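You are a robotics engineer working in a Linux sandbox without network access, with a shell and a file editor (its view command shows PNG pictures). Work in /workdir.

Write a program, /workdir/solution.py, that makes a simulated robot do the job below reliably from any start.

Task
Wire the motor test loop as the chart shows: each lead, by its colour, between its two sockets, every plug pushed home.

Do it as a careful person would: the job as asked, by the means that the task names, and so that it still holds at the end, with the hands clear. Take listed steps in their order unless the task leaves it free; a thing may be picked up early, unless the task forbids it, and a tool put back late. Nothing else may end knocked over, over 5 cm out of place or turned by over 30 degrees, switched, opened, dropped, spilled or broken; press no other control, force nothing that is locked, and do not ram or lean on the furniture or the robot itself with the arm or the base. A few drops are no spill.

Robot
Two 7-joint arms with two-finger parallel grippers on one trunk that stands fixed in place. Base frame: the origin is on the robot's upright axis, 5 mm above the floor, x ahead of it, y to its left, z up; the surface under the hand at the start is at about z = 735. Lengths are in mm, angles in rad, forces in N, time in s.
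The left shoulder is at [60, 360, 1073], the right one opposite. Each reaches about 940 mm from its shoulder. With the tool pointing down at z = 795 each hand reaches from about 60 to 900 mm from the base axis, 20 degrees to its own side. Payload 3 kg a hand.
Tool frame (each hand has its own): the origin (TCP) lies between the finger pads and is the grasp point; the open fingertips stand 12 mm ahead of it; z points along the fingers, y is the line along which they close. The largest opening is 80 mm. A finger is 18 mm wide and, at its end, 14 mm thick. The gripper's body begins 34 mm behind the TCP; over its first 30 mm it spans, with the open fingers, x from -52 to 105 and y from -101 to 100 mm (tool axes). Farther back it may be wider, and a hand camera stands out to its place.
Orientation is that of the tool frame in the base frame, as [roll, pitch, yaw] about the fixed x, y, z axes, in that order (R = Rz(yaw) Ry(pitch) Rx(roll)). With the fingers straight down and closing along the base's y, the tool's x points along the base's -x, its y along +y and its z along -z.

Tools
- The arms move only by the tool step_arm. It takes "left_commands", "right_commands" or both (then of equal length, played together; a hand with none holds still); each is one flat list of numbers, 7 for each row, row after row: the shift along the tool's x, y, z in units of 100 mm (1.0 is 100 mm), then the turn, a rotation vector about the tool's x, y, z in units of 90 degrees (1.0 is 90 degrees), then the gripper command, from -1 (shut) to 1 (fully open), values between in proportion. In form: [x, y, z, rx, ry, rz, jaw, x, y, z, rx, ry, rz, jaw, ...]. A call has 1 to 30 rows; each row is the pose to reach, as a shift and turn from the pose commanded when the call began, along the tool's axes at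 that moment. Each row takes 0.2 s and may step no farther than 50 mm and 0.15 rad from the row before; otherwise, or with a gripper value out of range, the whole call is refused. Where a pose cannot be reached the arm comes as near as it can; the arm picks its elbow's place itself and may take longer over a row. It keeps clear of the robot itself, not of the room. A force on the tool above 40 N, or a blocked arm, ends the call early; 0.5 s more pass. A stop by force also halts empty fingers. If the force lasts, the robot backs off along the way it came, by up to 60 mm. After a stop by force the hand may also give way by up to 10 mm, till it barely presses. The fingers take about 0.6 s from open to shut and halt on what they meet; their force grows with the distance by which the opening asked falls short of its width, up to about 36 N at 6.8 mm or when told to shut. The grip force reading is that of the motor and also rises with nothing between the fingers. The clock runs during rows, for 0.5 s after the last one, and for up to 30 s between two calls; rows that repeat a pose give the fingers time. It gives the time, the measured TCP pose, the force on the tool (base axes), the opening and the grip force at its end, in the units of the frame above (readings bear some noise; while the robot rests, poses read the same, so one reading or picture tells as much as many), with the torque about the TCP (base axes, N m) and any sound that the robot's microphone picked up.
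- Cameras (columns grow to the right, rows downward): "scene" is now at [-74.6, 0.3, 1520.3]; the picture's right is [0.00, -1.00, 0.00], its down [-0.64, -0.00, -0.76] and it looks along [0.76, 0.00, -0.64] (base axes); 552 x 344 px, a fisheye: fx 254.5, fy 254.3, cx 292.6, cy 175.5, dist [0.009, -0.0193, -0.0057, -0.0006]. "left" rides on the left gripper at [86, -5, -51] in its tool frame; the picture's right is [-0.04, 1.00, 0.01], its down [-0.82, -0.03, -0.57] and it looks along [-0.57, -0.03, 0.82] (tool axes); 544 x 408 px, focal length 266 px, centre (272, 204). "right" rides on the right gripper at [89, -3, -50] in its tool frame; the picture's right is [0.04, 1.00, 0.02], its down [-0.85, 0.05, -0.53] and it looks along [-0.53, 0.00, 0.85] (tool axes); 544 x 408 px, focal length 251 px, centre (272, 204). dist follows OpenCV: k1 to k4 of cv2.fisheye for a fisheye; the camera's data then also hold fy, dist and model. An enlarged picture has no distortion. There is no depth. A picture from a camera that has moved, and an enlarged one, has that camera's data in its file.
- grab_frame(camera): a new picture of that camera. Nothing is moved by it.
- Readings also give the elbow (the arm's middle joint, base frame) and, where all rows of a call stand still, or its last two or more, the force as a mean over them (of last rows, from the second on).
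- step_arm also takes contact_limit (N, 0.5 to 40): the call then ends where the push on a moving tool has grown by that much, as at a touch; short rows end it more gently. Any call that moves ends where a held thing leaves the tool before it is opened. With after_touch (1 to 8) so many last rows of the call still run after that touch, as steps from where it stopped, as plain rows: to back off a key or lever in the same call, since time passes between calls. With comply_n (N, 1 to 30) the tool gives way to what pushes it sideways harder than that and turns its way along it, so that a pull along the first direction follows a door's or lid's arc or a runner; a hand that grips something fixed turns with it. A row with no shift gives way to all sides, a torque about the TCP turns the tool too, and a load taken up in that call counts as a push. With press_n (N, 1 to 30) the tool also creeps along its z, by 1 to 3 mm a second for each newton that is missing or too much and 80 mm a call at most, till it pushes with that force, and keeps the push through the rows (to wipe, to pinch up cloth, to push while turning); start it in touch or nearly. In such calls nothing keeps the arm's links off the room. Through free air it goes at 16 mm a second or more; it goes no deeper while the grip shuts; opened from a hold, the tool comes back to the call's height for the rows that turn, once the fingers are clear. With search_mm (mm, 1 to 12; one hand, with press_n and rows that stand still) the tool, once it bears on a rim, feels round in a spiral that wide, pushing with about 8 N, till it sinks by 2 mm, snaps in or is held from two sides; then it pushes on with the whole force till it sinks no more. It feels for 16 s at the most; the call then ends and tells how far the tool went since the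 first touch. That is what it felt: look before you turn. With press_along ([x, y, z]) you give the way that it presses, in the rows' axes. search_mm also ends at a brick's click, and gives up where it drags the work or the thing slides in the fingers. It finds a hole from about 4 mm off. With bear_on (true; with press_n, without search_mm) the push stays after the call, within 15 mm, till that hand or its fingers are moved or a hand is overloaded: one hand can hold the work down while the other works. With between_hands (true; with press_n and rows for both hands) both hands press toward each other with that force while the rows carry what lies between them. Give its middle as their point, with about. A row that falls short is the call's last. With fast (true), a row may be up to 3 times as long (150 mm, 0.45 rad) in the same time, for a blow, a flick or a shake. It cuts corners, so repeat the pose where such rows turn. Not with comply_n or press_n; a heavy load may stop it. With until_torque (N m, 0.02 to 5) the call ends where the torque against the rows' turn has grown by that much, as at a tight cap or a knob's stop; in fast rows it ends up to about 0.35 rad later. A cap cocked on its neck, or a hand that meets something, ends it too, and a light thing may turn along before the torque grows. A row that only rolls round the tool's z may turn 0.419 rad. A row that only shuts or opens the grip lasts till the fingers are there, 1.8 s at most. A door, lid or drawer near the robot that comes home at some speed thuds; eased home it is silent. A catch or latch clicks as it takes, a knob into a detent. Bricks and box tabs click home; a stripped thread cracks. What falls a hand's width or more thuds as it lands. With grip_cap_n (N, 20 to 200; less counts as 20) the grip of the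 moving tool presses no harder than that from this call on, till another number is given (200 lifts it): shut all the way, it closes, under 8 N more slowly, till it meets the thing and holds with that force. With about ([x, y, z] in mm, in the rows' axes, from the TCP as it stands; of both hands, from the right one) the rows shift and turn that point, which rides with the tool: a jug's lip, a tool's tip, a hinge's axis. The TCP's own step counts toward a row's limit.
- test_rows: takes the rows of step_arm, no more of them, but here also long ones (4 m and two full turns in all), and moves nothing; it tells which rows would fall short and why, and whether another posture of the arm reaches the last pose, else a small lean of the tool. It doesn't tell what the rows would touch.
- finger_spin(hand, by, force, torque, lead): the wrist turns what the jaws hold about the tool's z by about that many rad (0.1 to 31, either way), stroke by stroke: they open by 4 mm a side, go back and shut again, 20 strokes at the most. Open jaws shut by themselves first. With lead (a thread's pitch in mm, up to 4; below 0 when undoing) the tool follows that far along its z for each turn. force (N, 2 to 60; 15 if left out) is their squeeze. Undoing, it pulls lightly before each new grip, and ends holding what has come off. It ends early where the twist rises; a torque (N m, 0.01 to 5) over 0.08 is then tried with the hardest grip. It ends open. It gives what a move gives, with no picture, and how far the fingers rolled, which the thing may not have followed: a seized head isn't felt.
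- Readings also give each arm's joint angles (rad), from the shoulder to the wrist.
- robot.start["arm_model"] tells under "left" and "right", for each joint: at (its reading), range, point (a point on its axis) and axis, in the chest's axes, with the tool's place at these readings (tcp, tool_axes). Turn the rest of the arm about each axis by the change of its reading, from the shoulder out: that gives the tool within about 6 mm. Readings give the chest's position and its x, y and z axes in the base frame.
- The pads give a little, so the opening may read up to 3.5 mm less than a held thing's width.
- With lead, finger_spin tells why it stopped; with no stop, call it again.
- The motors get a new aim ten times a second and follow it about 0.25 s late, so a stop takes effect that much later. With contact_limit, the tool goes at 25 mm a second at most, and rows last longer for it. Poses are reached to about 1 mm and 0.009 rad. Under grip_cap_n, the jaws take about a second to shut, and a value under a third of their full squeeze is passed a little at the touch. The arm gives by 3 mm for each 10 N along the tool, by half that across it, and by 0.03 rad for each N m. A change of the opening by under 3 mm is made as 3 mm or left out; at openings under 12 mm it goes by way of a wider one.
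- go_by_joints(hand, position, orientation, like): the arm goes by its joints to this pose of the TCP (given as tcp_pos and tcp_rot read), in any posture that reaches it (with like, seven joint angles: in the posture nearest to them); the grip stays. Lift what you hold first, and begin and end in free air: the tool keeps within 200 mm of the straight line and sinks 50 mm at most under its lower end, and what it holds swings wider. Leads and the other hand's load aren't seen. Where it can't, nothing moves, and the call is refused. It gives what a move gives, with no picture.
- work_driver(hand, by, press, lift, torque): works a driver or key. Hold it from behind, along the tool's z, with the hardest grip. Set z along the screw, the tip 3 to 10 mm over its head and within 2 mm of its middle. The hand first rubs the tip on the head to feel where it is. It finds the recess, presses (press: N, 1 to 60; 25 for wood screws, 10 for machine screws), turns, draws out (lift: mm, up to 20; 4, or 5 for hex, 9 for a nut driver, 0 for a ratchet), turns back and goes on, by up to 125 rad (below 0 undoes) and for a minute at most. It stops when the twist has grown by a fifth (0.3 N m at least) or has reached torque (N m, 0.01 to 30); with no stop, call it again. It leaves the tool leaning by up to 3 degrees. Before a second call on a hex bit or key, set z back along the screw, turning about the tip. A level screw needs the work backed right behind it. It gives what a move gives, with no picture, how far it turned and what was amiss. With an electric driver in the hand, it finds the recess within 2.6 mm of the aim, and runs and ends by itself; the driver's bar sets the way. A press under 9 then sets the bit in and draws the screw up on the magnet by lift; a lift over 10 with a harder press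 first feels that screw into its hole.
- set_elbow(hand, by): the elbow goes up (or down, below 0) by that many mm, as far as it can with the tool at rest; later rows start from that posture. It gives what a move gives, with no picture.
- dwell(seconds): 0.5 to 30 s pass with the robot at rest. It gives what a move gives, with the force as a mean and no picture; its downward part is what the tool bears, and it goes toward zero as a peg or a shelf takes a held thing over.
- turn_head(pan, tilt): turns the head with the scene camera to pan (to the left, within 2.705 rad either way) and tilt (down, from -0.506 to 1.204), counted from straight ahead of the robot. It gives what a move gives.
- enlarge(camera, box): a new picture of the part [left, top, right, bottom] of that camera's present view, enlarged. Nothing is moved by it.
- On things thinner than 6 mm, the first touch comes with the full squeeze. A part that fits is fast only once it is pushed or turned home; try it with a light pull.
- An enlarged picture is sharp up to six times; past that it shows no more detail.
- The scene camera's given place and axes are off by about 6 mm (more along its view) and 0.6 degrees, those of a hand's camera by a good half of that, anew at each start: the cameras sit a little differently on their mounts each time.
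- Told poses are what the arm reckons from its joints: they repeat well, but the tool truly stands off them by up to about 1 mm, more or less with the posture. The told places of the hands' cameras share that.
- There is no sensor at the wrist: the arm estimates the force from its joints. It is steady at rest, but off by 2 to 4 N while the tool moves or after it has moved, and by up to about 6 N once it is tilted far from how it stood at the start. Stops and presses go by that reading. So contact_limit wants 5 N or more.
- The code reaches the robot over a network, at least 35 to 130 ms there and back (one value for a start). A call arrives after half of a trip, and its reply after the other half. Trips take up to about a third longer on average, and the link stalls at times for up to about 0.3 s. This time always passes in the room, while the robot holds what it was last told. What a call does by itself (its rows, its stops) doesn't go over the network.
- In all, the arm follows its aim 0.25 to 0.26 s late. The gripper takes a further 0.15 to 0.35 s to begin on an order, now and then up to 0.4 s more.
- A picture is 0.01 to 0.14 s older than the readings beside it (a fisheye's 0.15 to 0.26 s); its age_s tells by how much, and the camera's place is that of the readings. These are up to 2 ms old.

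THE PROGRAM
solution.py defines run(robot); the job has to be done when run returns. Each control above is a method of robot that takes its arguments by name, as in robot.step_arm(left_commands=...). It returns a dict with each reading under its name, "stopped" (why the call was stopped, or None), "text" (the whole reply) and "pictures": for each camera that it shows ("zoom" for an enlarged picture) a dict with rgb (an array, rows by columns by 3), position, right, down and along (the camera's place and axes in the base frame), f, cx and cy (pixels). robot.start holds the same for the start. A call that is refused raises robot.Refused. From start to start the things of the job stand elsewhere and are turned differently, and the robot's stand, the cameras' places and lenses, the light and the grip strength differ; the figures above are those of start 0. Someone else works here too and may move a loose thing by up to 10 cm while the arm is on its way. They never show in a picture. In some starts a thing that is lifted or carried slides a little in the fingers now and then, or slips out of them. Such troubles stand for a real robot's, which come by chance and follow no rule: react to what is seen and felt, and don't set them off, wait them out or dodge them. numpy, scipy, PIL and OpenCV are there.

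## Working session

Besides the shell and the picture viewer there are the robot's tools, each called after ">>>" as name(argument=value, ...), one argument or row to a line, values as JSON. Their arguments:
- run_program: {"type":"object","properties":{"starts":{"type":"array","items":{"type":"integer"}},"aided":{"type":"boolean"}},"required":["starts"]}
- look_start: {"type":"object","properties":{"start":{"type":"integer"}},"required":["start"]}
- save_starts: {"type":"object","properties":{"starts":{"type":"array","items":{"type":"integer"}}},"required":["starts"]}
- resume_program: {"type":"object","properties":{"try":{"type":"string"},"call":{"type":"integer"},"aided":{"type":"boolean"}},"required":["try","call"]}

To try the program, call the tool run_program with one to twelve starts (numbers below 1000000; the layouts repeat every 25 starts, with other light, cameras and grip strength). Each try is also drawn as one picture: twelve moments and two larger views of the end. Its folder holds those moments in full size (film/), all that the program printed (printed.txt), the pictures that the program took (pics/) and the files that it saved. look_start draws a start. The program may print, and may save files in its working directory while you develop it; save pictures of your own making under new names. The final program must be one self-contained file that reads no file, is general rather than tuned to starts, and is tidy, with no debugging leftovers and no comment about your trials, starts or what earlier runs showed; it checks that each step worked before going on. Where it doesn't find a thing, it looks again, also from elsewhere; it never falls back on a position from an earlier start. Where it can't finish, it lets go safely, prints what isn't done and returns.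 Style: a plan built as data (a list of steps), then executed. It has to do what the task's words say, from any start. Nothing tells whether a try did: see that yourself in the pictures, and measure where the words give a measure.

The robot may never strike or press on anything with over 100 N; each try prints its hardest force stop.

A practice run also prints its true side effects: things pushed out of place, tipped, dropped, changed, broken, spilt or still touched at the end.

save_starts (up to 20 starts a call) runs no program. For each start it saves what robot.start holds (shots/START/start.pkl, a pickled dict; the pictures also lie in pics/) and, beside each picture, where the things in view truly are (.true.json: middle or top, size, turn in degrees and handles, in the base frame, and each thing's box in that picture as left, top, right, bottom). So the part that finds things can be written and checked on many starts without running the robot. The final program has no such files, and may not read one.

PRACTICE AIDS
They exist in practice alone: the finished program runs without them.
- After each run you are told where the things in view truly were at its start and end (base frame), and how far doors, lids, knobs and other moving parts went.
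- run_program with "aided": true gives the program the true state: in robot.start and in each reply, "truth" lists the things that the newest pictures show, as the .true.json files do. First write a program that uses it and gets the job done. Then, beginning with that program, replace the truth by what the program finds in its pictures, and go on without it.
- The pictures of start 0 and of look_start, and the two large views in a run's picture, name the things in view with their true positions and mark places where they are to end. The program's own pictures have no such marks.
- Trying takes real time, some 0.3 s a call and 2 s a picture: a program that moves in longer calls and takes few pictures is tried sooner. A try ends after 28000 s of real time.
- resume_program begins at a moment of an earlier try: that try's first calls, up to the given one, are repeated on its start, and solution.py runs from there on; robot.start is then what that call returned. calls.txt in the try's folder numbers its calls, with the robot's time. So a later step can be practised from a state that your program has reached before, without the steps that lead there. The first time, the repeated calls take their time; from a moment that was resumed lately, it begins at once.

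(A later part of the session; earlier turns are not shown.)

>>> run_program(
  starts=[20,6,23,24,7,12],
  aided=true,
)

```text
start 20: the program ran to its end; ended at 884 s after 497 calls; force stops 0; side effects: none; picture: runs/033_start20/film.png
truly, at the start (base frame, mm): red test lead middle [649.0, 216.0, 735.0]; red plug middle [665.0, 452.0, 738.0], turned -34.0 degrees; red plug middle [651.0, -27.0, 738.0], turned -180.0 degrees; yellow test lead middle [592.0, 86.0, 737.0]; yellow plug middle [603.0, 308.0, 738.0], turned -37.0 degrees; yellow plug middle [683.0, -120.0, 738.0], turned -10.0 degrees; green test lead middle [725.0, 181.0, 735.0]; green plug middle [747.0, 386.0, 738.0], turned -33.0 degrees; green plug middle [757.0, -29.0, 738.0], turned 160.0 degrees; blue test lead middle [557.0, 25.0, 735.0]; blue plug middle [534.0, 267.0, 738.0], turned -171.0 degrees; blue plug middle [568.0, -218.0, 738.0], turned -6.0 degrees; black test lead middle [678.0, 116.0, 735.0]; black plug middle [644.0, 357.0, 738.0], turned 9.0 degrees; black plug middle [744.0, -102.0, 738.0], turned -118.0 degrees; black dimmer knob middle [639.0, 571.0, 740.0], turned -70.0 degrees
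truly, at the end (base frame, mm): red test lead middle [650.0, 216.0, 746.0]; red plug middle [771.0, 188.0, 766.0], turned -85.0 degrees; red plug middle [760.0, 317.0, 766.0], turned 97.0 degrees; yellow test lead middle [683.0, 58.0, 747.0]; yellow plug middle [767.0, 235.0, 767.0], turned -87.0 degrees; yellow plug middle [792.0, -71.0, 766.0], turned -85.0 degrees; green test lead middle [671.0, -117.0, 745.0]; green plug middle [788.0, -24.0, 766.0], turned -85.0 degrees; green plug middle [803.0, -201.0, 766.0], turned -86.0 degrees; blue test lead middle [671.0, -61.0, 746.0]; blue plug middle [782.0, 58.0, 766.0], turned -85.0 degrees; blue plug middle [799.0, -153.0, 766.0], turned 120.0 degrees; black test lead middle [654.0, 232.0, 744.0]; black plug middle [756.0, 365.0, 766.0], turned -84.0 degrees; black plug middle [778.0, 106.0, 766.0], turned -86.0 degrees; black dimmer knob middle [639.0, 571.0, 740.0], turned -70.0 degrees
truly, parts that move: brown spares box lid flap turns from 90 (shut) to 0 (open) degrees: 0 at the start, 0 to 0 on the way, 0 at the end; brown spares box left lid wing turns from 90 (shut) to 0 (open) degrees: 0 at the start, 0 to 0 on the way, 0 at the end
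All leads are connected.

start 6: the program ran to its end; ended at 1772 s after 1039 calls; force stops 0; side effects: none; picture: runs/033_start6/film.png
truly, at the start (base frame, mm): red test lead middle [679.0, 44.0, 745.0]; red plug middle [654.0, 281.0, 748.0], turned 1.0 degrees; red plug middle [640.0, -183.0, 748.0], turned 147.0 degrees; yellow test lead middle [558.0, 55.0, 746.0]; yellow plug middle [616.0, 267.0, 749.0], turned -122.0 degrees; yellow plug middle [518.0, -178.0, 748.0], turned 7.0 degrees; green test lead middle [750.0, 101.0, 746.0]; green plug middle [729.0, 325.0, 748.0], turned -29.0 degrees; green plug middle [704.0, -125.0, 748.0], turned 160.0 degrees; blue test lead middle [602.0, -23.0, 745.0]; blue plug middle [579.0, 209.0, 748.0], turned -138.0 degrees; blue plug middle [604.0, -260.0, 748.0], turned 16.0 degrees; black test lead middle [730.0, -1.0, 745.0]; black plug middle [679.0, 233.0, 748.0], turned 168.0 degrees; black plug middle [749.0, -238.0, 748.0], turned 1.0 degrees; orange fuse link middle [675.0, 496.0, 755.0], turned -54.0 degrees
truly, at the end (base frame, mm): red test lead middle [739.0, 198.0, 767.0]; red plug middle [778.0, 132.0, 775.0], turned 91.0 degrees; yellow test lead middle [689.0, 43.0, 756.0]; yellow plug middle [779.0, 177.0, 774.0], turned 89.0 degrees; yellow plug middle [776.0, -128.0, 774.0], turned 90.0 degrees; green test lead middle [660.0, -179.0, 759.0]; green plug middle [777.0, -83.0, 774.0], turned -90.0 degrees; green plug middle [775.0, -258.0, 774.0], turned -88.0 degrees; blue test lead middle [658.0, -105.0, 758.0]; blue plug middle [777.0, 2.0, 774.0], turned -89.0 degrees; blue plug middle [776.0, -213.0, 774.0], turned -91.0 degrees; black test lead middle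 [670.0, 160.0, 756.0]; black plug middle [778.0, 47.0, 774.0], turned 89.0 degrees; black plug middle [779.0, 307.0, 774.0], turned 91.0 degrees; orange fuse link middle [675.0, 496.0, 755.0], turned -54.0 degrees; black dimmer knob middle [661.0, 543.0, 750.0], turned -131.0 degrees
truly, parts that move: brown spares box lid flap turns from 90 (shut) to 0 (open) degrees: 0 at the start, 0 to 0 on the way, 0 at the end
red lead: a plug is not in its socket; trying again
yellow lead: the plug does not sit well in the fingers; trying again
yellow lead: the plug does not sit well in the fingers; trying again
yellow lead: the plug does not sit well in the fingers; trying again
yellow lead: the plug does not sit well in the fingers; trying again
yellow lead: the plug does not sit well in the fingers; trying again
yellow lead: it does not lie where it was seen; trying again
yellow lead: the plug does not sit well in the fingers; trying again
yellow lead: the plug does not sit well in the fingers; trying again
yellow lead: the plug does not go in; trying again
yellow lead: the plug does not sit well in the fingers; trying again
yellow lead: a plug is not in its socket; trying again
All leads are connected.

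start 23: the program ran to its end; ended at 837 s after 493 calls; force stops 0; side effects: none; picture: runs/033_start23/film.png
truly, at the start (base frame, mm): red test lead middle [622.0, -24.0, 750.0]; red plug middle [634.0, 187.0, 753.0], turned -141.0 degrees; red plug middle [625.0, -230.0, 753.0], turned -124.0 degrees; yellow test lead middle [546.0, -78.0, 750.0]; yellow plug middle [594.0, 148.0, 753.0], turned 153.0 degrees; yellow plug middle [557.0, -311.0, 753.0], turned -7.0 degrees; green test lead middle [764.0, -52.0, 750.0]; green plug middle [816.0, 183.0, 753.0], turned -17.0 degrees; green plug middle [654.0, -251.0, 753.0], turned 127.0 degrees; blue test lead middle [550.0, -159.0, 750.0]; blue plug middle [607.0, 78.0, 753.0], turned -11.0 degrees; blue plug middle [493.0, -397.0, 753.0], turned -9.0 degrees; black test lead middle [736.0, -138.0, 750.0]; black plug middle [752.0, 102.0, 753.0], turned -171.0 degrees; black plug middle [716.0, -376.0, 753.0], turned 12.0 degrees; orange fuse link middle [731.0, 354.0, 760.0], turned -97.0 degrees
truly, at the end (base frame, mm): red test lead middle [673.0, 88.0, 763.0]; red plug middle [782.0, 3.0, 781.0], turned -97.0 degrees; red plug middle [804.0, 131.0, 781.0], turned -99.0 degrees; yellow test lead middle [662.0, -83.0, 760.0]; yellow plug middle [790.0, 49.0, 781.0], turned -99.0 degrees; yellow plug middle [738.0, -254.0, 780.0], turned -103.0 degrees; green test lead middle [618.0, -260.0, 759.0]; green plug middle [716.0, -382.0, 781.0], turned -60.0 degrees; green plug middle [746.0, -208.0, 781.0], turned -102.0 degrees; blue test lead middle [627.0, -201.0, 761.0]; blue plug middle [724.0, -336.0, 780.0], turned 70.0 degrees; blue plug middle [760.0, -126.0, 780.0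], turned 96.0 degrees; black test lead middle [687.0, 74.0, 767.0]; black plug middle [812.0, 177.0, 780.0], turned -99.0 degrees; black plug middle [768.0, -79.0, 781.0], turned -100.0 degrees; black dimmer knob middle [717.0, 424.0, 755.0], turned -134.0 degrees
truly, parts that move: brown spares box lid flap turns from 90 (shut) to 0 (open) degrees: 0 at the start, 0 to 0 on the way, 0 at the end
All leads are connected.

start 24: the program ran to its end; ended at 924 s after 535 calls; force stops 0; side effects: none; picture: runs/033_start24/film.png
truly, at the start (base frame, mm): red test lead middle [593.0, 39.0, 746.0]; red plug middle [627.0, 281.0, 749.0], turned 5.0 degrees; red plug middle [559.0, -203.0, 749.0], turned 170.0 degrees; yellow test lead middle [584.0, 104.0, 747.0]; yellow plug middle [538.0, 333.0, 749.0], turned 169.0 degrees; yellow plug middle [614.0, -120.0, 749.0], turned -18.0 degrees; green test lead middle [753.0, 161.0, 746.0]; green plug middle [656.0, 357.0, 749.0], turned -122.0 degrees; green plug middle [761.0, -79.0, 749.0], turned 165.0 degrees; blue test lead middle [683.0, 12.0, 748.0]; blue plug middle [579.0, 218.0, 749.0], turned 16.0 degrees; blue plug middle [685.0, -213.0, 749.0], turned 168.0 degrees; black test lead middle [686.0, -8.0, 746.0]; black plug middle [648.0, 214.0, 749.0], turned -26.0 degrees; black plug middle [725.0, -239.0, 749.0], turned 179.0 degrees; orange fuse link middle [653.0, 469.0, 757.0], turned -60.0 degrees
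truly, at the end (base frame, mm): red test lead middle [629.0, 232.0, 756.0]; red plug middle [746.0, 319.0, 777.0], turned -83.0 degrees; yellow test lead middle [662.0, 74.0, 756.0]; yellow plug middle [753.0, 236.0, 777.0], turned -50.0 degrees; yellow plug middle [776.0, -70.0, 777.0], turned -87.0 degrees; green test lead middle [658.0, -114.0, 758.0]; green plug middle [773.0, -23.0, 777.0], turned 94.0 degrees; green plug middle [786.0, -200.0, 777.0], turned 94.0 degrees; blue test lead middle [657.0, -38.0, 761.0]; blue plug middle [783.0, -153.0, 777.0], turned 95.0 degrees; blue plug middle [766.0, 59.0, 777.0], turned 94.0 degrees; black test lead middle [644.0, 213.0, 756.0]; black plug middle [763.0, 106.0, 777.0], turned -84.0 degrees; black plug middle [742.0, 365.0, 777.0], turned -87.0 degrees; orange fuse link middle [653.0, 469.0, 757.0], turned -60.0 degrees; black dimmer knob middle [612.0, 601.0, 752.0], turned -45.0 degrees
truly, parts that move: brown spares box left lid wing turns from 90 (shut) to 0 (open) degrees: 0 at the start, 0 to 0 on the way, 0 at the end; brown spares box lid flap turns from 90 (shut) to 0 (open) degrees: 0 at the start, 0 to 0 on the way, 0 at the end
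All leads are connected.

start 7: the program ran to its end; ended at 1029 s after 616 calls; force stops 0; side effects: none; picture: runs/033_start7/film.png
truly, at the start (base frame, mm): red test lead middle [694.0, 27.0, 736.0]; red plug middle [780.0, 256.0, 739.0], turned -2.0 degrees; red plug middle [608.0, -201.0, 739.0], turned 157.0 degrees; yellow test lead middle [565.0, -92.0, 736.0]; yellow plug middle [537.0, 140.0, 739.0], turned -4.0 degrees; yellow plug middle [487.0, -303.0, 739.0], turned 142.0 degrees; green test lead middle [736.0, -93.0, 736.0]; green plug middle [805.0, 116.0, 739.0], turned -17.0 degrees; green plug middle [712.0, -318.0, 739.0], turned 148.0 degrees; blue test lead middle [604.0, -92.0, 736.0]; blue plug middle [649.0, 148.0, 739.0], turned -10.0 degrees; blue plug middle [555.0, -332.0, 739.0], turned 168.0 degrees; black test lead middle [652.0, -155.0, 737.0]; black plug middle [662.0, 55.0, 739.0], turned -70.0 degrees; black plug middle [619.0, -378.0, 739.0], turned -34.0 degrees; orange fuse link middle [725.0, 282.0, 746.0], turned -94.0 degrees
truly, at the end (base frame, mm): red test lead middle [661.0, 38.0, 746.0]; red plug middle [774.0, -28.0, 767.0], turned -99.0 degrees; red plug middle [799.0, 100.0, 767.0], turned -103.0 degrees; yellow test lead middle [655.0, -109.0, 751.0]; yellow plug middle [784.0, 19.0, 767.0], turned 74.0 degrees; yellow plug middle [729.0, -284.0, 767.0], turned -100.0 degrees; green test lead middle [607.0, -285.0, 746.0]; green plug middle [738.0, -237.0, 767.0], turned 79.0 degrees; green plug middle [706.0, -412.0, 767.0], turned -105.0 degrees; blue test lead middle [616.0, -233.0, 748.0]; blue plug middle [715.0, -365.0, 767.0], turned 80.0 degrees; blue plug middle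 [752.0, -156.0, 767.0], turned 80.0 degrees; black test lead middle [674.0, 32.0, 751.0]; black plug middle [807.0, 147.0, 767.0], turned -100.0 degrees; black plug middle [761.0, -109.0, 767.0], turned 80.0 degrees; black dimmer knob middle [730.0, 382.0, 742.0], turned -111.0 degrees
truly, parts that move: brown spares box lid flap turns from 90 (shut) to 0 (open) degrees: 0 at the start, 0 to 0 on the way, 0 at the end
green lead: the fingers do not hold it (they are 0.0 mm apart); trying again
blue lead: seen from close by, it cannot be taken there; trying again
All leads are connected.

start 12: the program ran to its end; ended at 1029 s after 564 calls; force stops 0; side effects: none; picture: runs/033_start12/film.png
truly, at the start (base frame, mm): red test lead middle [681.0, 68.0, 744.0]; red plug middle [698.0, 277.0, 747.0], turned 26.0 degrees; red plug middle [664.0, -152.0, 747.0], turned -154.0 degrees; yellow test lead middle [504.0, -36.0, 743.0]; yellow plug middle [594.0, 185.0, 747.0], turned -28.0 degrees; yellow plug middle [528.0, -243.0, 747.0], turned -119.0 degrees; green test lead middle [765.0, 80.0, 744.0]; green plug middle [789.0, 322.0, 747.0], turned -3.0 degrees; green plug middle [737.0, -163.0, 747.0], turned 172.0 degrees; blue test lead middle [618.0, -11.0, 744.0]; blue plug middle [630.0, 233.0, 747.0], turned -1.0 degrees; blue plug middle [604.0, -254.0, 747.0], turned 2.0 degrees; black test lead middle [728.0, -4.0, 744.0]; black plug middle [775.0, 235.0, 747.0], turned 164.0 degrees; black plug middle [684.0, -241.0, 747.0], turned -16.0 degrees; black dimmer knob middle [704.0, 460.0, 750.0], turned -52.0 degrees
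truly, at the end (base frame, mm): red test lead middle [667.0, 147.0, 755.0]; red plug middle [783.0, 83.0, 774.0], turned -93.0 degrees; red plug middle [792.0, 212.0, 774.0], turned -96.0 degrees; yellow test lead middle [671.0, -16.0, 757.0]; yellow plug middle [786.0, 129.0, 774.0], turned -94.0 degrees; yellow plug middle [764.0, -177.0, 774.0], turned -95.0 degrees; green test lead middle [647.0, -185.0, 754.0]; green plug middle [754.0, -306.0, 774.0], turned -91.0 degrees; green plug middle [767.0, -130.0, 774.0], turned -95.0 degrees; blue test lead middle [649.0, -131.0, 755.0]; blue plug middle [773.0, -47.0, 774.0], turned 84.0 degrees; blue plug middle [758.0, -260.0, 774.0], turned -94.0 degrees; black test lead middle [672.0, 127.0, 754.0]; black plug middle [777.0, -1.0, 774.0], turned 85.0 degrees; black dimmer knob middle [704.0, 460.0, 750.0], turned -52.0 degrees; brown spares box lid flap middle [646.0, -605.0, 743.0], turned to 0.0 degrees (shut 90.0, open 0.0)
truly, parts that move: brown spares box lid flap turns from 90 (shut) to 0 (open) degrees: 0 at the start, 0 to 0 on the way, 0 at the end
black lead: the plug does not sit well in the fingers; trying again
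yellow lead: the left arm did not get there (out of reach); trying again
yellow lead: a plug is not in its socket; trying again
blue lead: seen from close by, it cannot be taken there; trying again
All leads are connected.
```

```bash
cd /workdir && ls && ls -d */ && ls dev && wc -l src/*.py && cat dev/tr.sh && cat dev/build.sh
```

```text
__pycache__
dev
pics
runs
shots
solution.py
src
start0
__pycache__/
dev/
pics/
runs/
shots/
src/
start0/
build.sh
dv.py
e1.py
e2.py
e20.py
e21.py
e3.py
e30.py
e4.py
e40.py
e41.py
e5.py
ed.py
hooks.py
lv.py
m.py
mont.py
p.py
scene0.png
scene1.png
scene2.png
src_v1
src_v2
t1.py
t10.py
t11.py
t12.py
t13.py
t14.py
t15.py
t16.py
t17.py
t18.py
t19.py
t2.py
t3.py
t4.py
t5.py
t6.py
t7.py
t8.py
t9.py
tp.py
tr.sh
v.png
v2.png
x1.py
xlib.py
z.py
   96 src/a_head.py
  212 src/b_view.py
  296 src/c_map.py
  267 src/d_arm.py
  371 src/e_plan.py
  529 src/f_job.py
 1771 total
#!/bin/bash
# tr.sh run [from call] [to call]
awk -v a=${2:-0} -v b=${3:-99999} '$1+0>=a && $1+0<=b' /workdir/runs/$1/trace.txt | sed 's/, /,/g; s/  */ /g; s/the force on the tool changed by as much as was asked; the commanded pose.*{/SNAG {/; s/the right tool went since the first touch/went/; s/the left tool went since the first touch/went/' | cut -c1-170
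#!/bin/bash
cd /workdir; if [ "$1" = final ]; then cat src/*.py > solution.py; else cat src/*.py dev/hooks.py "$@" > solution.py; fi; python3 -m py_compile solution.py && wc -l solution.py
```

```bash
cd /workdir && cat src/f_job.py
```

```text
# ---------------------------------------------------------------- the job

LOOK_OPENING, LOOK_TILT = 60.0, np.radians(40)
SIDE_FORCE, REST_FORCE, TOUCH_FORCE, SNAG_FORCE, ENTRY_FORCE, PULL_FORCE = 2, 4, 6, 9, 10, 18
PUSHES = ((26, 0.0), (28, 0.035), (28, -0.07), (30, 0.035))  # the force, and how far the hand leans meanwhile
# Where the pin is aimed, to the left of the hole and above it; the plug is looked at anew before each group.
AIMS = (((0, 0), (0, -2.2), (0, 2.2)), ((0, 0), (2, 0), (-2, 0)), ((0, -4.4), (0, 4.4)))
CAUGHT_DEPTH, GUIDED_DEPTH = 2.2, 6.0  # of a pin that has found its hole, and of one that only needs pushing
LARGEST_GAP = 3.0  # that a picture may show between a box and a plug that has snapped in
MOST_TRANSFERS = 45


class Job:
    """The robot, what it has found out, and the steps that it can take."""

    def __init__(self, robot):
        self.robot = robot
        self.head = Head(robot)
        self.arms = [Arm(robot, "left"), Arm(robot, "right")]
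        self.bench = None
        self.skyline = None
        self.sighting = None  # the picture in which the boxes were found, and the sockets' pixels
        self.leads = []
        self.sockets_for = {}  # arm -> the sockets' places as that arm reckons them
        self.transfers_left = MOST_TRANSFERS

    @property
    def inward(self):
        return along(self.bench.heading)

    @property
    def seated(self):
        return {socket: seat for lead in self.leads for socket, seat in lead.seated.items()}

    @property
    def unconnected(self):
        done = [lead.colour for lead in self.leads if lead.is_connected]
        return [colour for colour in COLOURS if colour not in done]

    def facing_boxes(self, arm, position, tilt):
        return Pose(position, arm.wrist_heading(self.bench.heading, position), tilt)

    def park(self, but=None):
        table_z = self.bench.table_z if self.bench else ROUGH_TABLE_Z
        for arm in self.arms:
            if arm is not but:
                arm.park(table_z + CLEAR_HEIGHT)

    # Finding things

    def find_boxes(self):
        for pan, tilt in ((0.04, 0.68), (0.15, 0.62), (-0.1, 0.72), (0.45, 0.68), (-0.4, 0.68)):
            self.head.aim(pan, tilt)
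            near = 800 * along(pan) + (ROUGH_TABLE_Z + SOCKET_HEIGHT) * UP
            view = self.head.look(near, 2.6)
            pixels = find_terminals(view, near, SOCKET_RADIUS, (112, 152), 0.365)
            if pixels is not None:
                self.bench = Bench(view.on_plane(pixels, near))
                self.sighting = view.picture, pixels
                return
        raise Setback("the row of boxes is not to be seen")

    def read_chart(self):
        for aside, zoom in ((0, 3.6), (100, 5), (-100, 5), (0, 5), (280, 3.6), (-280, 3.6)):
            near = self.bench.world([280, aside, 170])
            view = self.head.look(near, zoom)
            terminals = find_terminals(view, near, 7.0, (62, 104), 0.42)
            wiring = terminals is not None and read_wiring(view, terminals)
            if wiring:
                self.leads = [Lead(colour, sockets) for colour, sockets in wiring.items()]
                return
        raise Setback("the chart cannot be read")

    def sweep_stops(self, arm, back, height):
        """Poses along the row, from the arm's own end, each with the boxes to either side of it."""
        middles = self.bench.local(self.bench.sockets)[:, 1].reshape(BOXES, 2).mean(1)
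        stops = np.r_[middles[0] + 45, (middles[1:] + middles[:-1]) / 2, middles[-1] - 45]
        for stop, aside in list(enumerate(stops))[::arm.side]:
            pose = self.facing_boxes(arm, self.bench.world([-back, aside, height]), LOOK_TILT)
            if arm.strain(pose.position, pose.heading, pose.tilt) < 1:
                yield pose, [box for box in (stop - 1, stop)[::arm.side] if 0 <= box < BOXES]

    def sight_sockets(self, arm, back, height):
        """The sockets that one hand's camera can place from two sides, by their numbers."""
        guesses = self.bench.sockets
        sights = [[] for _ in guesses]
        offset, shifts = np.zeros(3), []
        for pose, boxes in self.sweep_stops(arm, back, height):
            if not arm.try_move(pose, opening=40):
                break
            if len(shifts) < 2 and arm.calibrate_camera():
                shifts.append(arm.camera_shift)
            for box in boxes:
                view = arm.look(guesses[2 * box:2 * box + 2].mean(0) + offset, 2)
                for number in (2 * box, 2 * box + 1):
                    seen = find_socket(view, guesses[number] + offset, self.bench.heading, number % 2, 42)
                    if seen is not None:
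                        sights[number].append((view.picture, view.project(seen)))
                        offset = (seen - guesses[number]) * 0.7
        self.park()
        if not shifts:
            raise Setback(f"the {arm.name} camera does not make out its fingers")
        arm.camera_shift = np.mean(shifts, axis=0)
        found = {}
        for number, pairs in enumerate(sights):
            views = [(View(picture, arm.camera_shift), pixel) for picture, pixel in pairs]
            if len(views) > 1:
                point, miss = meet([v.origin for v, _ in views], [v.origin + v.rays(pixel) for v, pixel in views])
                if miss < 2.5:
                    found[number] = point
        return found

    def measure_sockets(self):
        found = {arm: {} for arm in self.arms}
        for back, height in ((115, 75), (135, 90), (95, 70), (150, 80)):
            for arm in self.arms:
                found[arm] = {**self.sight_sockets(arm, back, height), **found[arm]}
            places = [[own[n] for own in found.values() if n in own] for n in range(2 * BOXES)]
            if all(places):
                self.bench = Bench([np.mean(place, axis=0) for place in places])
                self.head.register(*self.sighting, self.bench.sockets)
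                for arm, own in found.items():
                    self.sockets_for[arm] = [own.get(n, shared) for n, shared in enumerate(self.bench.sockets)]
                return
        raise Setback("not all sockets can be measured")

    def survey(self, arm=None):
        """Map the table with the scene camera, or one side of it with that arm's camera."""
        self.park()
        bench, hulls = self.bench, self.seated_hulls()
        if arm is None:
            views = [self.head.look(bench.world([-130, aside, 0]), 5.2) for aside in (60, -230, 360)]
        else:
            middle = bench.world([-140, 55 + arm.side * 190, 0])
            arm.move(self.facing_boxes(arm, middle + 350 * UP, np.radians(35)), opening=80)
            views = [arm.look(middle + aside * bench.axes[1], 2) for aside in (0, -220, 220)]
            hulls += [arm.to_base(finger) for finger in finger_hulls(arm.opening)]
            self.park()
        corners = bench.world(grid([-420, 75], [-460, 580], [0]))
        if bench.outline is None:
            bench.outline = TableMap(bench, views, corners, 1.0, 3.5).table_outline()
        table = TableMap(bench, views, corners, 1.0, 3.5, hulls)
        self.skyline = Skyline(bench, table, self.seated)
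        return table

    def feel_table(self):
        """Better the table's height: each hand touches the freest spot on its side."""
        survey, bench, rises = self.survey(), self.bench, []
        free = survey.distances_to(survey.labels != TABLE)
        for arm in self.arms:
            spots = bench.world(grid(np.arange(-250, -80, 10), arm.side * np.arange(0, 330, 10), [FINGER_TIP]))
            spot = spots[survey.at(free, spots).argmax()]
            pose = Pose(spot, arm.wrist_heading(bench.heading + np.pi, spot), 0.0)
            rises.append(self.touch_down(arm, pose, 15, 8))
            self.park()
        if np.ptp(rises) > 3:
            rises = [min(rises)]
        bench.origin = bench.origin + np.mean(rises) * UP

    def seated_hulls(self):
        plug = grid([-BARREL - CONE, 0], [-7, 7], [-7, 7]) @ self.bench.axes
        return [self.bench.sockets[socket] + plug for socket in self.seated]

    def reach(self, arm, pose, opening):
        """Take an empty hand to a pose, over the top of everything unless the straight way is free."""
        over = max(self.bench.table_z + CLEAR_HEIGHT, pose.position[2])
        detour = [arm.aim.at_z(max(over, arm.aim.position[2])), pose.at_z(over)]
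        arm.move(*([] if arm.passes(self.skyline, [arm.aim, pose], opening) else detour), pose, opening=opening)

    def look_pose(self, grasp):
        """A pose above a grasp from which the hand's camera has it in the middle of the picture."""
        arm = grasp.arm
        sight = arm.camera_place + 165 * arm.camera_axes[:, 2]
        pose = replace(grasp.pose, position=grasp.point - grasp.pose.axes @ sight)
        while not arm.passes(self.skyline, [pose, grasp.pose.at_z(pose.position[2])], LOOK_OPENING):
            pose = pose.shifted(12 * UP)
        return pose

    def look_closely(self, grasp):
        arm = grasp.arm
        self.reach(arm, self.look_pose(grasp), LOOK_OPENING)
        hulls = [arm.to_base(finger) for finger in finger_hulls(arm.opening)] + self.seated_hulls()
        corners = grasp.point + grid([-110, 110], [-110, 110], [0])
        return TableMap(self.bench, [arm.look(grasp.point, 1.7)], corners, 0.5, grasp.point[2] - self.bench.table_z, hulls)

    # Handling a lead

    def seat_next_plug(self):
        """Bring one more plug home; leads that cannot be taken as they lie are laid out first."""
        while self.transfers_left > 0:
            self.transfers_left -= 1
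            transfer = self.choose_transfer()
            lead, arm = transfer.planner.lead, transfer.grasp.arm
            arm.sounds.clear()
            lead.tries += 1
            try:
                transfer = self.confirm(transfer)
                self.carry_out(transfer)
            except Setback as setback:
                print(f"{lead.colour} lead: {setback}; trying again")
                lead.setbacks.append(transfer.grasp)
                self.give_up(transfer)
            if arm.last_heard("pop"):
                for seat in self.seated.values():
                    seat.is_doubted = True
                self.inspect()
            elif transfer.socket in lead.seated:
                self.check_seat(lead, transfer.socket)
            if transfer.socket in lead.seated:
                for lead in self.leads:
                    lead.tries = 0
                return
        raise Setback("the leads have been moved often enough")

    def choose_transfer(self):
        for onlooker in (None, *self.arms):
            survey = self.survey(onlooker)
            offers = [Planner(survey, self.skyline, self.arms, lead).offers() for lead in self.leads if lead.open_sockets]
            transfer = self.first_in_reach(t for _, t in heapq.merge(*offers, key=lambda offer: offer[0]) if t)
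            if transfer:
                return transfer
        raise Setback("no lead can be taken as it lies")

    def first_in_reach(self, transfers):
        for transfer in itertools.islice(transfers, 25):
            grasp = transfer.grasp
            stroke = [] if transfer.socket is None else [transfer.way[-1].shifted(STANDOFF * self.inward - 15 * UP)]
            if grasp.arm.can_follow([self.look_pose(grasp), grasp.pose, *transfer.way, *stroke]):
                return transfer
        return None

    def confirm(self, transfer):
        """Look from the hand and fit the transfer to what lies there now."""
        if transfer.grasp.is_rake:
            return transfer
        for _ in range(3):
            planned = transfer.grasp
            transfer = self.first_in_reach(transfer.planner.revised(transfer, self.look_closely(planned)))
            if transfer is None:
                raise Setback("seen from close by, it cannot be taken there")
            if length(transfer.grasp.point - planned.point) < 36:
                return transfer
        raise Setback("it does not lie where it was seen")

    def carry_out(self, transfer):
        grasp, arm, way = transfer.grasp, transfer.grasp.arm, transfer.way
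        rise = self.touch_down(arm, grasp.pose, grasp.opening, 3)
        if rise > (3.0 if grasp.on_barrel else 2.0):
            raise Setback("a finger came down on something")
        for lead in self.leads:
            lead.moved_last = lead is transfer.planner.lead
        if grasp.is_rake:
            self.rake(arm, way[0].shifted(rise * UP))
            return
        arm.set_opening(0)
        self.check_hold(grasp)
        front = arm.to_tool(grasp.point + min(rise, 1) * UP + GRIP_BEHIND * along(grasp.pose.heading)) * [1, 0, 1]
        self.draw_out(grasp, *way[:2])
        if transfer.socket is None:
            arm.move(*way[2:-1], step=14)
            self.lay_down(arm, way[-1])
        else:
            arm.move(*way[2:], step=14)
            self.check_hold(grasp)
            self.plug_in(arm, transfer.planner.lead, transfer.socket, front)

    def touch_down(self, arm, pose, opening, doubt):
        """Feel for the table with the fingers, slowly within doubt of pose; gives how much higher it is."""
        z = np.clip(arm.aim.position[2] - self.bench.table_z, CARRY_HEIGHT, CLEAR_HEIGHT) + self.bench.table_z
        self.reach(arm, pose.at_z(z), opening)
        arm.move(pose.at_z(self.bench.table_z + CARRY_HEIGHT), step=30)
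        arm.move(pose.shifted(14 * UP), step=4)
        arm.take_measured_as_aim()
        arm.try_move(pose.shifted(doubt * UP), step=2, contact_limit=TOUCH_FORCE)
        arm.try_move(pose.shifted(-(doubt + 1) * UP), step=0.8, contact_limit=TOUCH_FORCE)
        return arm.position[2] - pose.position[2]

    def draw_out(self, grasp, above, goal):
        """Lift the lead and take it to goal; it is put back if it holds the hand back twice."""
        arm = grasp.arm
        for _ in range(2):
            lifted = arm.aim.at_z(max(above.position[2], arm.position[2]))
            arrived = arm.try_move(lifted, goal, step=25, contact_limit=SNAG_FORCE)
            self.check_hold(grasp)
            if arrived:
                return
        arm.try_move(grasp.pose.at_z(min(above.position[2], arm.position[2])), step=14)
        self.lay_down(arm, grasp.pose)
        raise Setback("it is caught on something")

    @staticmethod
    def check_hold(grasp):
        least, most = (6.5, 11.5) if grasp.on_barrel else (0.6, 8.0)
        if not least < grasp.arm.opening < most:
            raise Setback(f"the fingers do not hold it (they are {grasp.arm.opening} mm apart)")

    def lay_down(self, arm, pose):
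        arm.try_move(pose.shifted(20 * UP), step=14)
        arm.try_move(pose.shifted(2 * UP), step=2.5, contact_limit=SNAG_FORCE)
        self.release(arm)

    def rake(self, arm, end):
        arm.try_move(arm.aim.at_z(end.position[2] + 0.5), step=1)
        arm.try_move(end.shifted(0.5 * UP), step=5, contact_limit=SNAG_FORCE + 3)
        arm.move(arm.aim.shifted(5 * self.inward + UP), arm.aim.shifted(5 * self.inward + 30 * UP), step=6)

    def release(self, arm):
        """Open the hand wide before it leaves, as a cord may spring up between the fingers."""
        arm.set_opening(20)
        low, high = arm.aim.shifted(12 * UP), arm.aim.shifted(45 * UP)
        arm.try_move(low, step=5)
        arm.set_opening(next((width for width in (75, 55, 35) if arm.passes(self.skyline, [low, high], width)), 20))
        arm.try_move(high, step=7)

    def give_up(self, transfer):
        """Put a lead that is still in the hand down on a free spot."""
        grasp, arm = transfer.grasp, transfer.grasp.arm
        if arm.is_shut and transfer.socket in self.seated:
            self.leave_plug(arm)
        if arm.is_shut and arm.opening > 0.6 and arm.position[2] > grasp.pose.position[2] + 8:
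            laying = transfer.planner.laying(grasp, arm.aim)
            if laying and arm.can_follow(laying.way) and arm.try_move(*laying.way[:-1], contact_limit=SNAG_FORCE):
                self.lay_down(arm, laying.way[-1])
        self.let_go(arm)

    def let_go(self, arm):
        """Lower whatever a shut hand may still hold to the table, clear of the boxes, and open it."""
        if not arm.is_shut:
            return
        down = arm.aim.at_z(self.bench.table_z + finger_drop(arm.aim.tilt))
        if arm.position[2] > down.position[2] + 8:
            for _ in range(12):
                if self.bench.local(down.position)[0] < -110 and arm.passes(self.skyline, [down]):
                    break
                down = down.shifted(-15 * self.inward)
            arm.try_move(down.at_z(arm.aim.position[2]), down.shifted(14 * UP), contact_limit=SNAG_FORCE)
        self.release(arm)

    # Plugging in

    def plug_in(self, arm, lead, number, front):
        """Push the plug in the hand home. front is its barrel's front as taken, in the tool's axes."""
        standoff, socket = arm.aim, self.sight_socket(arm, number)
        for aims in AIMS:
            home, pitch = self.levelled(arm, standoff, socket, *self.sight_plug(arm, lead.colour, front))
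            arm.move(home.shifted(-(PIN + 22) * self.inward), step=15)
            arm.move(home.shifted(-(PIN + 12) * self.inward), step=2.5)
            seat = lead.seated[number] = Seat(arm)
            if self.insert(arm, home, pitch, aims):
                seat.snapped = self.push(arm, socket)
                self.leave_plug(arm)
                return
            del lead.seated[number]
            arm.move(standoff, step=15)
        raise Setback("the plug does not go in")

    def sight_plug(self, arm, colour, front):
        """Where the held plug's front is, in the tool's axes, and the hand's tilt at which the plug is level."""
        taken = arm.to_base(front)
        view = arm.look(taken - 10 * self.inward, 2.5)
        seen = fit_plug(view, colour, taken + 2 * self.inward, arm.heading, NOSE_OUTLINE, 7.5)
        if seen is not None:
            pitch, seen = plug_pitch(view, seen, arm.heading)
            if np.radians(-14) < pitch < np.radians(19):
                rise = max(GRIP_BEHIND * np.sin(pitch), -0.7) - 0.2 * ((seen - taken) @ self.inward + 1)
                return arm.to_tool(view.on_plane(view.project(seen), seen + rise * UP)), arm.tilt - pitch
        raise Setback("the plug does not sit well in the fingers")

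    def levelled(self, arm, pose, socket, front, level_tilt):
        """The pose that brings a plug home as level as the box allows, and how far the plug still points upward."""
        for tilt in min(level_tilt, PLUG_TILTS[1]) + np.radians(np.arange(25)):
            home = Pose(socket - tool_axes(pose.heading, tilt) @ front, pose.heading, tilt)
            if tilt >= PLUG_TILTS[0] or self.has_room(arm, home):
                break
        return home, tilt - level_tilt

    def has_room(self, arm, pose):
        """Whether the hand, but for its fingers, is clear of the boxes."""
        body = arm.shape()[arm.shape()[:, 2] < -30]
        return self.skyline.clears(pose.position + body @ pose.axes.T)

    def sight_socket(self, arm, number):
        """A socket's place, bettered by a look from where the hand is."""
        socket = self.sockets_for[arm][number]
        view = arm.look(socket, 2.5)
        seen = find_socket(view, socket, self.bench.heading, number % 2, 6)
        if seen is None:
            return socket
        ray = view.rays(view.project(seen))
        return view.origin + ray * ((socket - view.origin) @ ray)

    def insert(self, arm, home, pitch, aims):
        """Feel the pin into its hole; tells whether it only needs pushing now, else it ends clear of the box.

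        A plug that is not level binds; the hand then goes up or down, which turns it in the fingers.
        """
        def depth():
            return (arm.position - home.position) @ self.inward + face

        face = PIN  # how far short of home the hand is when the pin meets the box
        level_z = home.position[2] + GRIP_BEHIND * np.sin(pitch)
        for offset in aims:
            aim = home.shifted(offset @ self.bench.axes[1:] - PIN * np.sin(pitch) * UP)
            arm.take_measured_as_aim()
            arm.move(aim.shifted(-(face + 4) * self.inward), step=2.5)
            arm.take_measured_as_aim()
            arm.try_move(aim, step=1.2, contact_limit=TOUCH_FORCE)
            if depth() < GUIDED_DEPTH:
                arm.press(self.inward, ENTRY_FORCE, 8, comply_n=SIDE_FORCE)
            if depth() < CAUGHT_DEPTH:
                face -= depth()
            for z in level_z + np.array([0, 0, 0, -3, -3, 3, 3, 3]):
                rise = np.clip(z - arm.position[2], -2.5, 2.5)
                if CAUGHT_DEPTH <= depth() < GUIDED_DEPTH and abs(rise) > 0.7:
                    arm.press(self.inward, ENTRY_FORCE, 8, arm.aim.shifted(rise * UP))
            if depth() >= GUIDED_DEPTH:
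                return True
            arm.move(arm.aim.shifted(-(depth() + 6) * self.inward), step=2.5)
        return False

    def push(self, arm, socket):
        """Push the held plug, then ease off lest the hand jump as it opens; tells whether it snapped in."""
        for force, lean in PUSHES:
            pose = arm.aim.leaned(lean, socket)
            arm.press(self.inward, force, 14, pose if self.has_room(arm, pose) else None, comply_n=SIDE_FORCE)
            if arm.last_heard("snap", "pop") == "snap":
                break
        arm.press(self.inward, REST_FORCE, 8, comply_n=SIDE_FORCE)
        return arm.last_heard("snap", "pop") == "snap"

    def leave_plug(self, arm):
        arm.set_opening(19)
        arm.move(arm.aim.shifted(22 * UP - 6 * self.inward), step=8)

    def seat_pose(self, arm, number, back, height, tilt):
        """A pose facing a socket, back from it and above it."""
        return self.facing_boxes(arm, self.sockets_for[arm][number] - back * self.inward + height * UP, tilt)

    def seat_gap(self, arm, colour, number):
        """How far a plug of this colour is seen to stand out of a socket; None if there is none."""
        socket = self.sockets_for[arm][number]
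        for back in (60, 85):
            self.reach(arm, self.seat_pose(arm, number, back, 55, LOOK_TILT), 40)
            view = arm.look(socket - 20 * self.inward, 3)
            front = fit_plug(view, colour, socket - 5 * self.inward, self.bench.heading, TAIL_OUTLINE, 9)
            if front is not None:
                return (socket - front) @ self.inward
        return None

    def check_seat(self, lead, number):
        """Look at a socket that should have the lead's plug, and push that again if it may not be home."""
        seat = lead.seated[number]
        gap = self.seat_gap(seat.arm, lead.colour, number)
        if gap is None:
            seat.snapped &= not seat.is_doubted
        elif gap > LARGEST_GAP or seat.is_doubted or not seat.snapped:
            self.push_again(seat, number, max(gap, 0))
        seat.is_doubted = False
        if not seat.snapped:
            print(f"{lead.colour} lead: a plug is not in its socket; trying again")
            del lead.seated[number]

    def push_again(self, seat, number, gap):
        """Push a plug in a socket from behind its barrel; one that has never snapped in is taken out."""
        arm, tilt = seat.arm, PLUG_TILTS[0]
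        pose = self.seat_pose(arm, number, gap + BARREL + CONE + 3, finger_drop(tilt) - PLUG_RADIUS - 3, tilt)
        arm.move(pose.shifted(25 * UP), opening=20)
        arm.try_move(pose, step=3, contact_limit=TOUCH_FORCE)
        arm.sounds.clear()
        arm.set_opening(0)
        seat.snapped = arm.opening > 2.5 and (self.push(arm, self.sockets_for[arm][number]) or seat.snapped)
        if seat.snapped:
            self.leave_plug(arm)
        else:
            arm.try_move(arm.aim.shifted(-30 * self.inward), step=2)
            self.let_go(arm)

    def inspect(self):
        """Look again at every plug that has been put in."""
        for arm, number, lead in itertools.product(self.arms, range(2 * BOXES), self.leads):
            if number in lead.seated and lead.seated[number].arm is arm:
                self.park(but=arm)
                self.check_seat(lead, number)


@dataclass(frozen=True)
class Step:
    title: str
    action: object


PREPARATION = [
    Step("clear the view", Job.park),
    Step("find the boxes", Job.find_boxes),
    Step("read the chart", Job.read_chart),
    Step("measure the sockets", Job.measure_sockets),
    Step("feel for the table", Job.feel_table),
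]
CLOSING = [Step("take the hands away", Job.park)]
WIRING_ROUNDS = 5


def wiring_plan(job):
    """One step for each socket that still lacks its plug, and a check of them all."""
    steps = [Step("plug in an end", Job.seat_next_plug) for lead in job.leads for _ in lead.open_sockets]
    return steps + [Step("check the plugs", Job.inspect)]


def execute(job, plan):
    """Take the steps in their order, up to the first that fails; tells whether all worked."""
    for step in plan:
        try:
            step.action(job)
        except (Setback, job.robot.Refused) as trouble:
            print(f"Could not {step.title}: {trouble}")
            for arm in job.arms:
                job.let_go(arm)
            return False
    return True


def run(robot):
    job = Job(robot)
    if execute(job, PREPARATION):
        for _ in range(WIRING_ROUNDS):
            if job.unconnected and job.transfers_left:
                execute(job, wiring_plan(job))
    execute(job, CLOSING)
    print(f"Not done: the {', '.join(job.unconnected)} lead(s)." if job.unconnected else "All leads are connected.")
```

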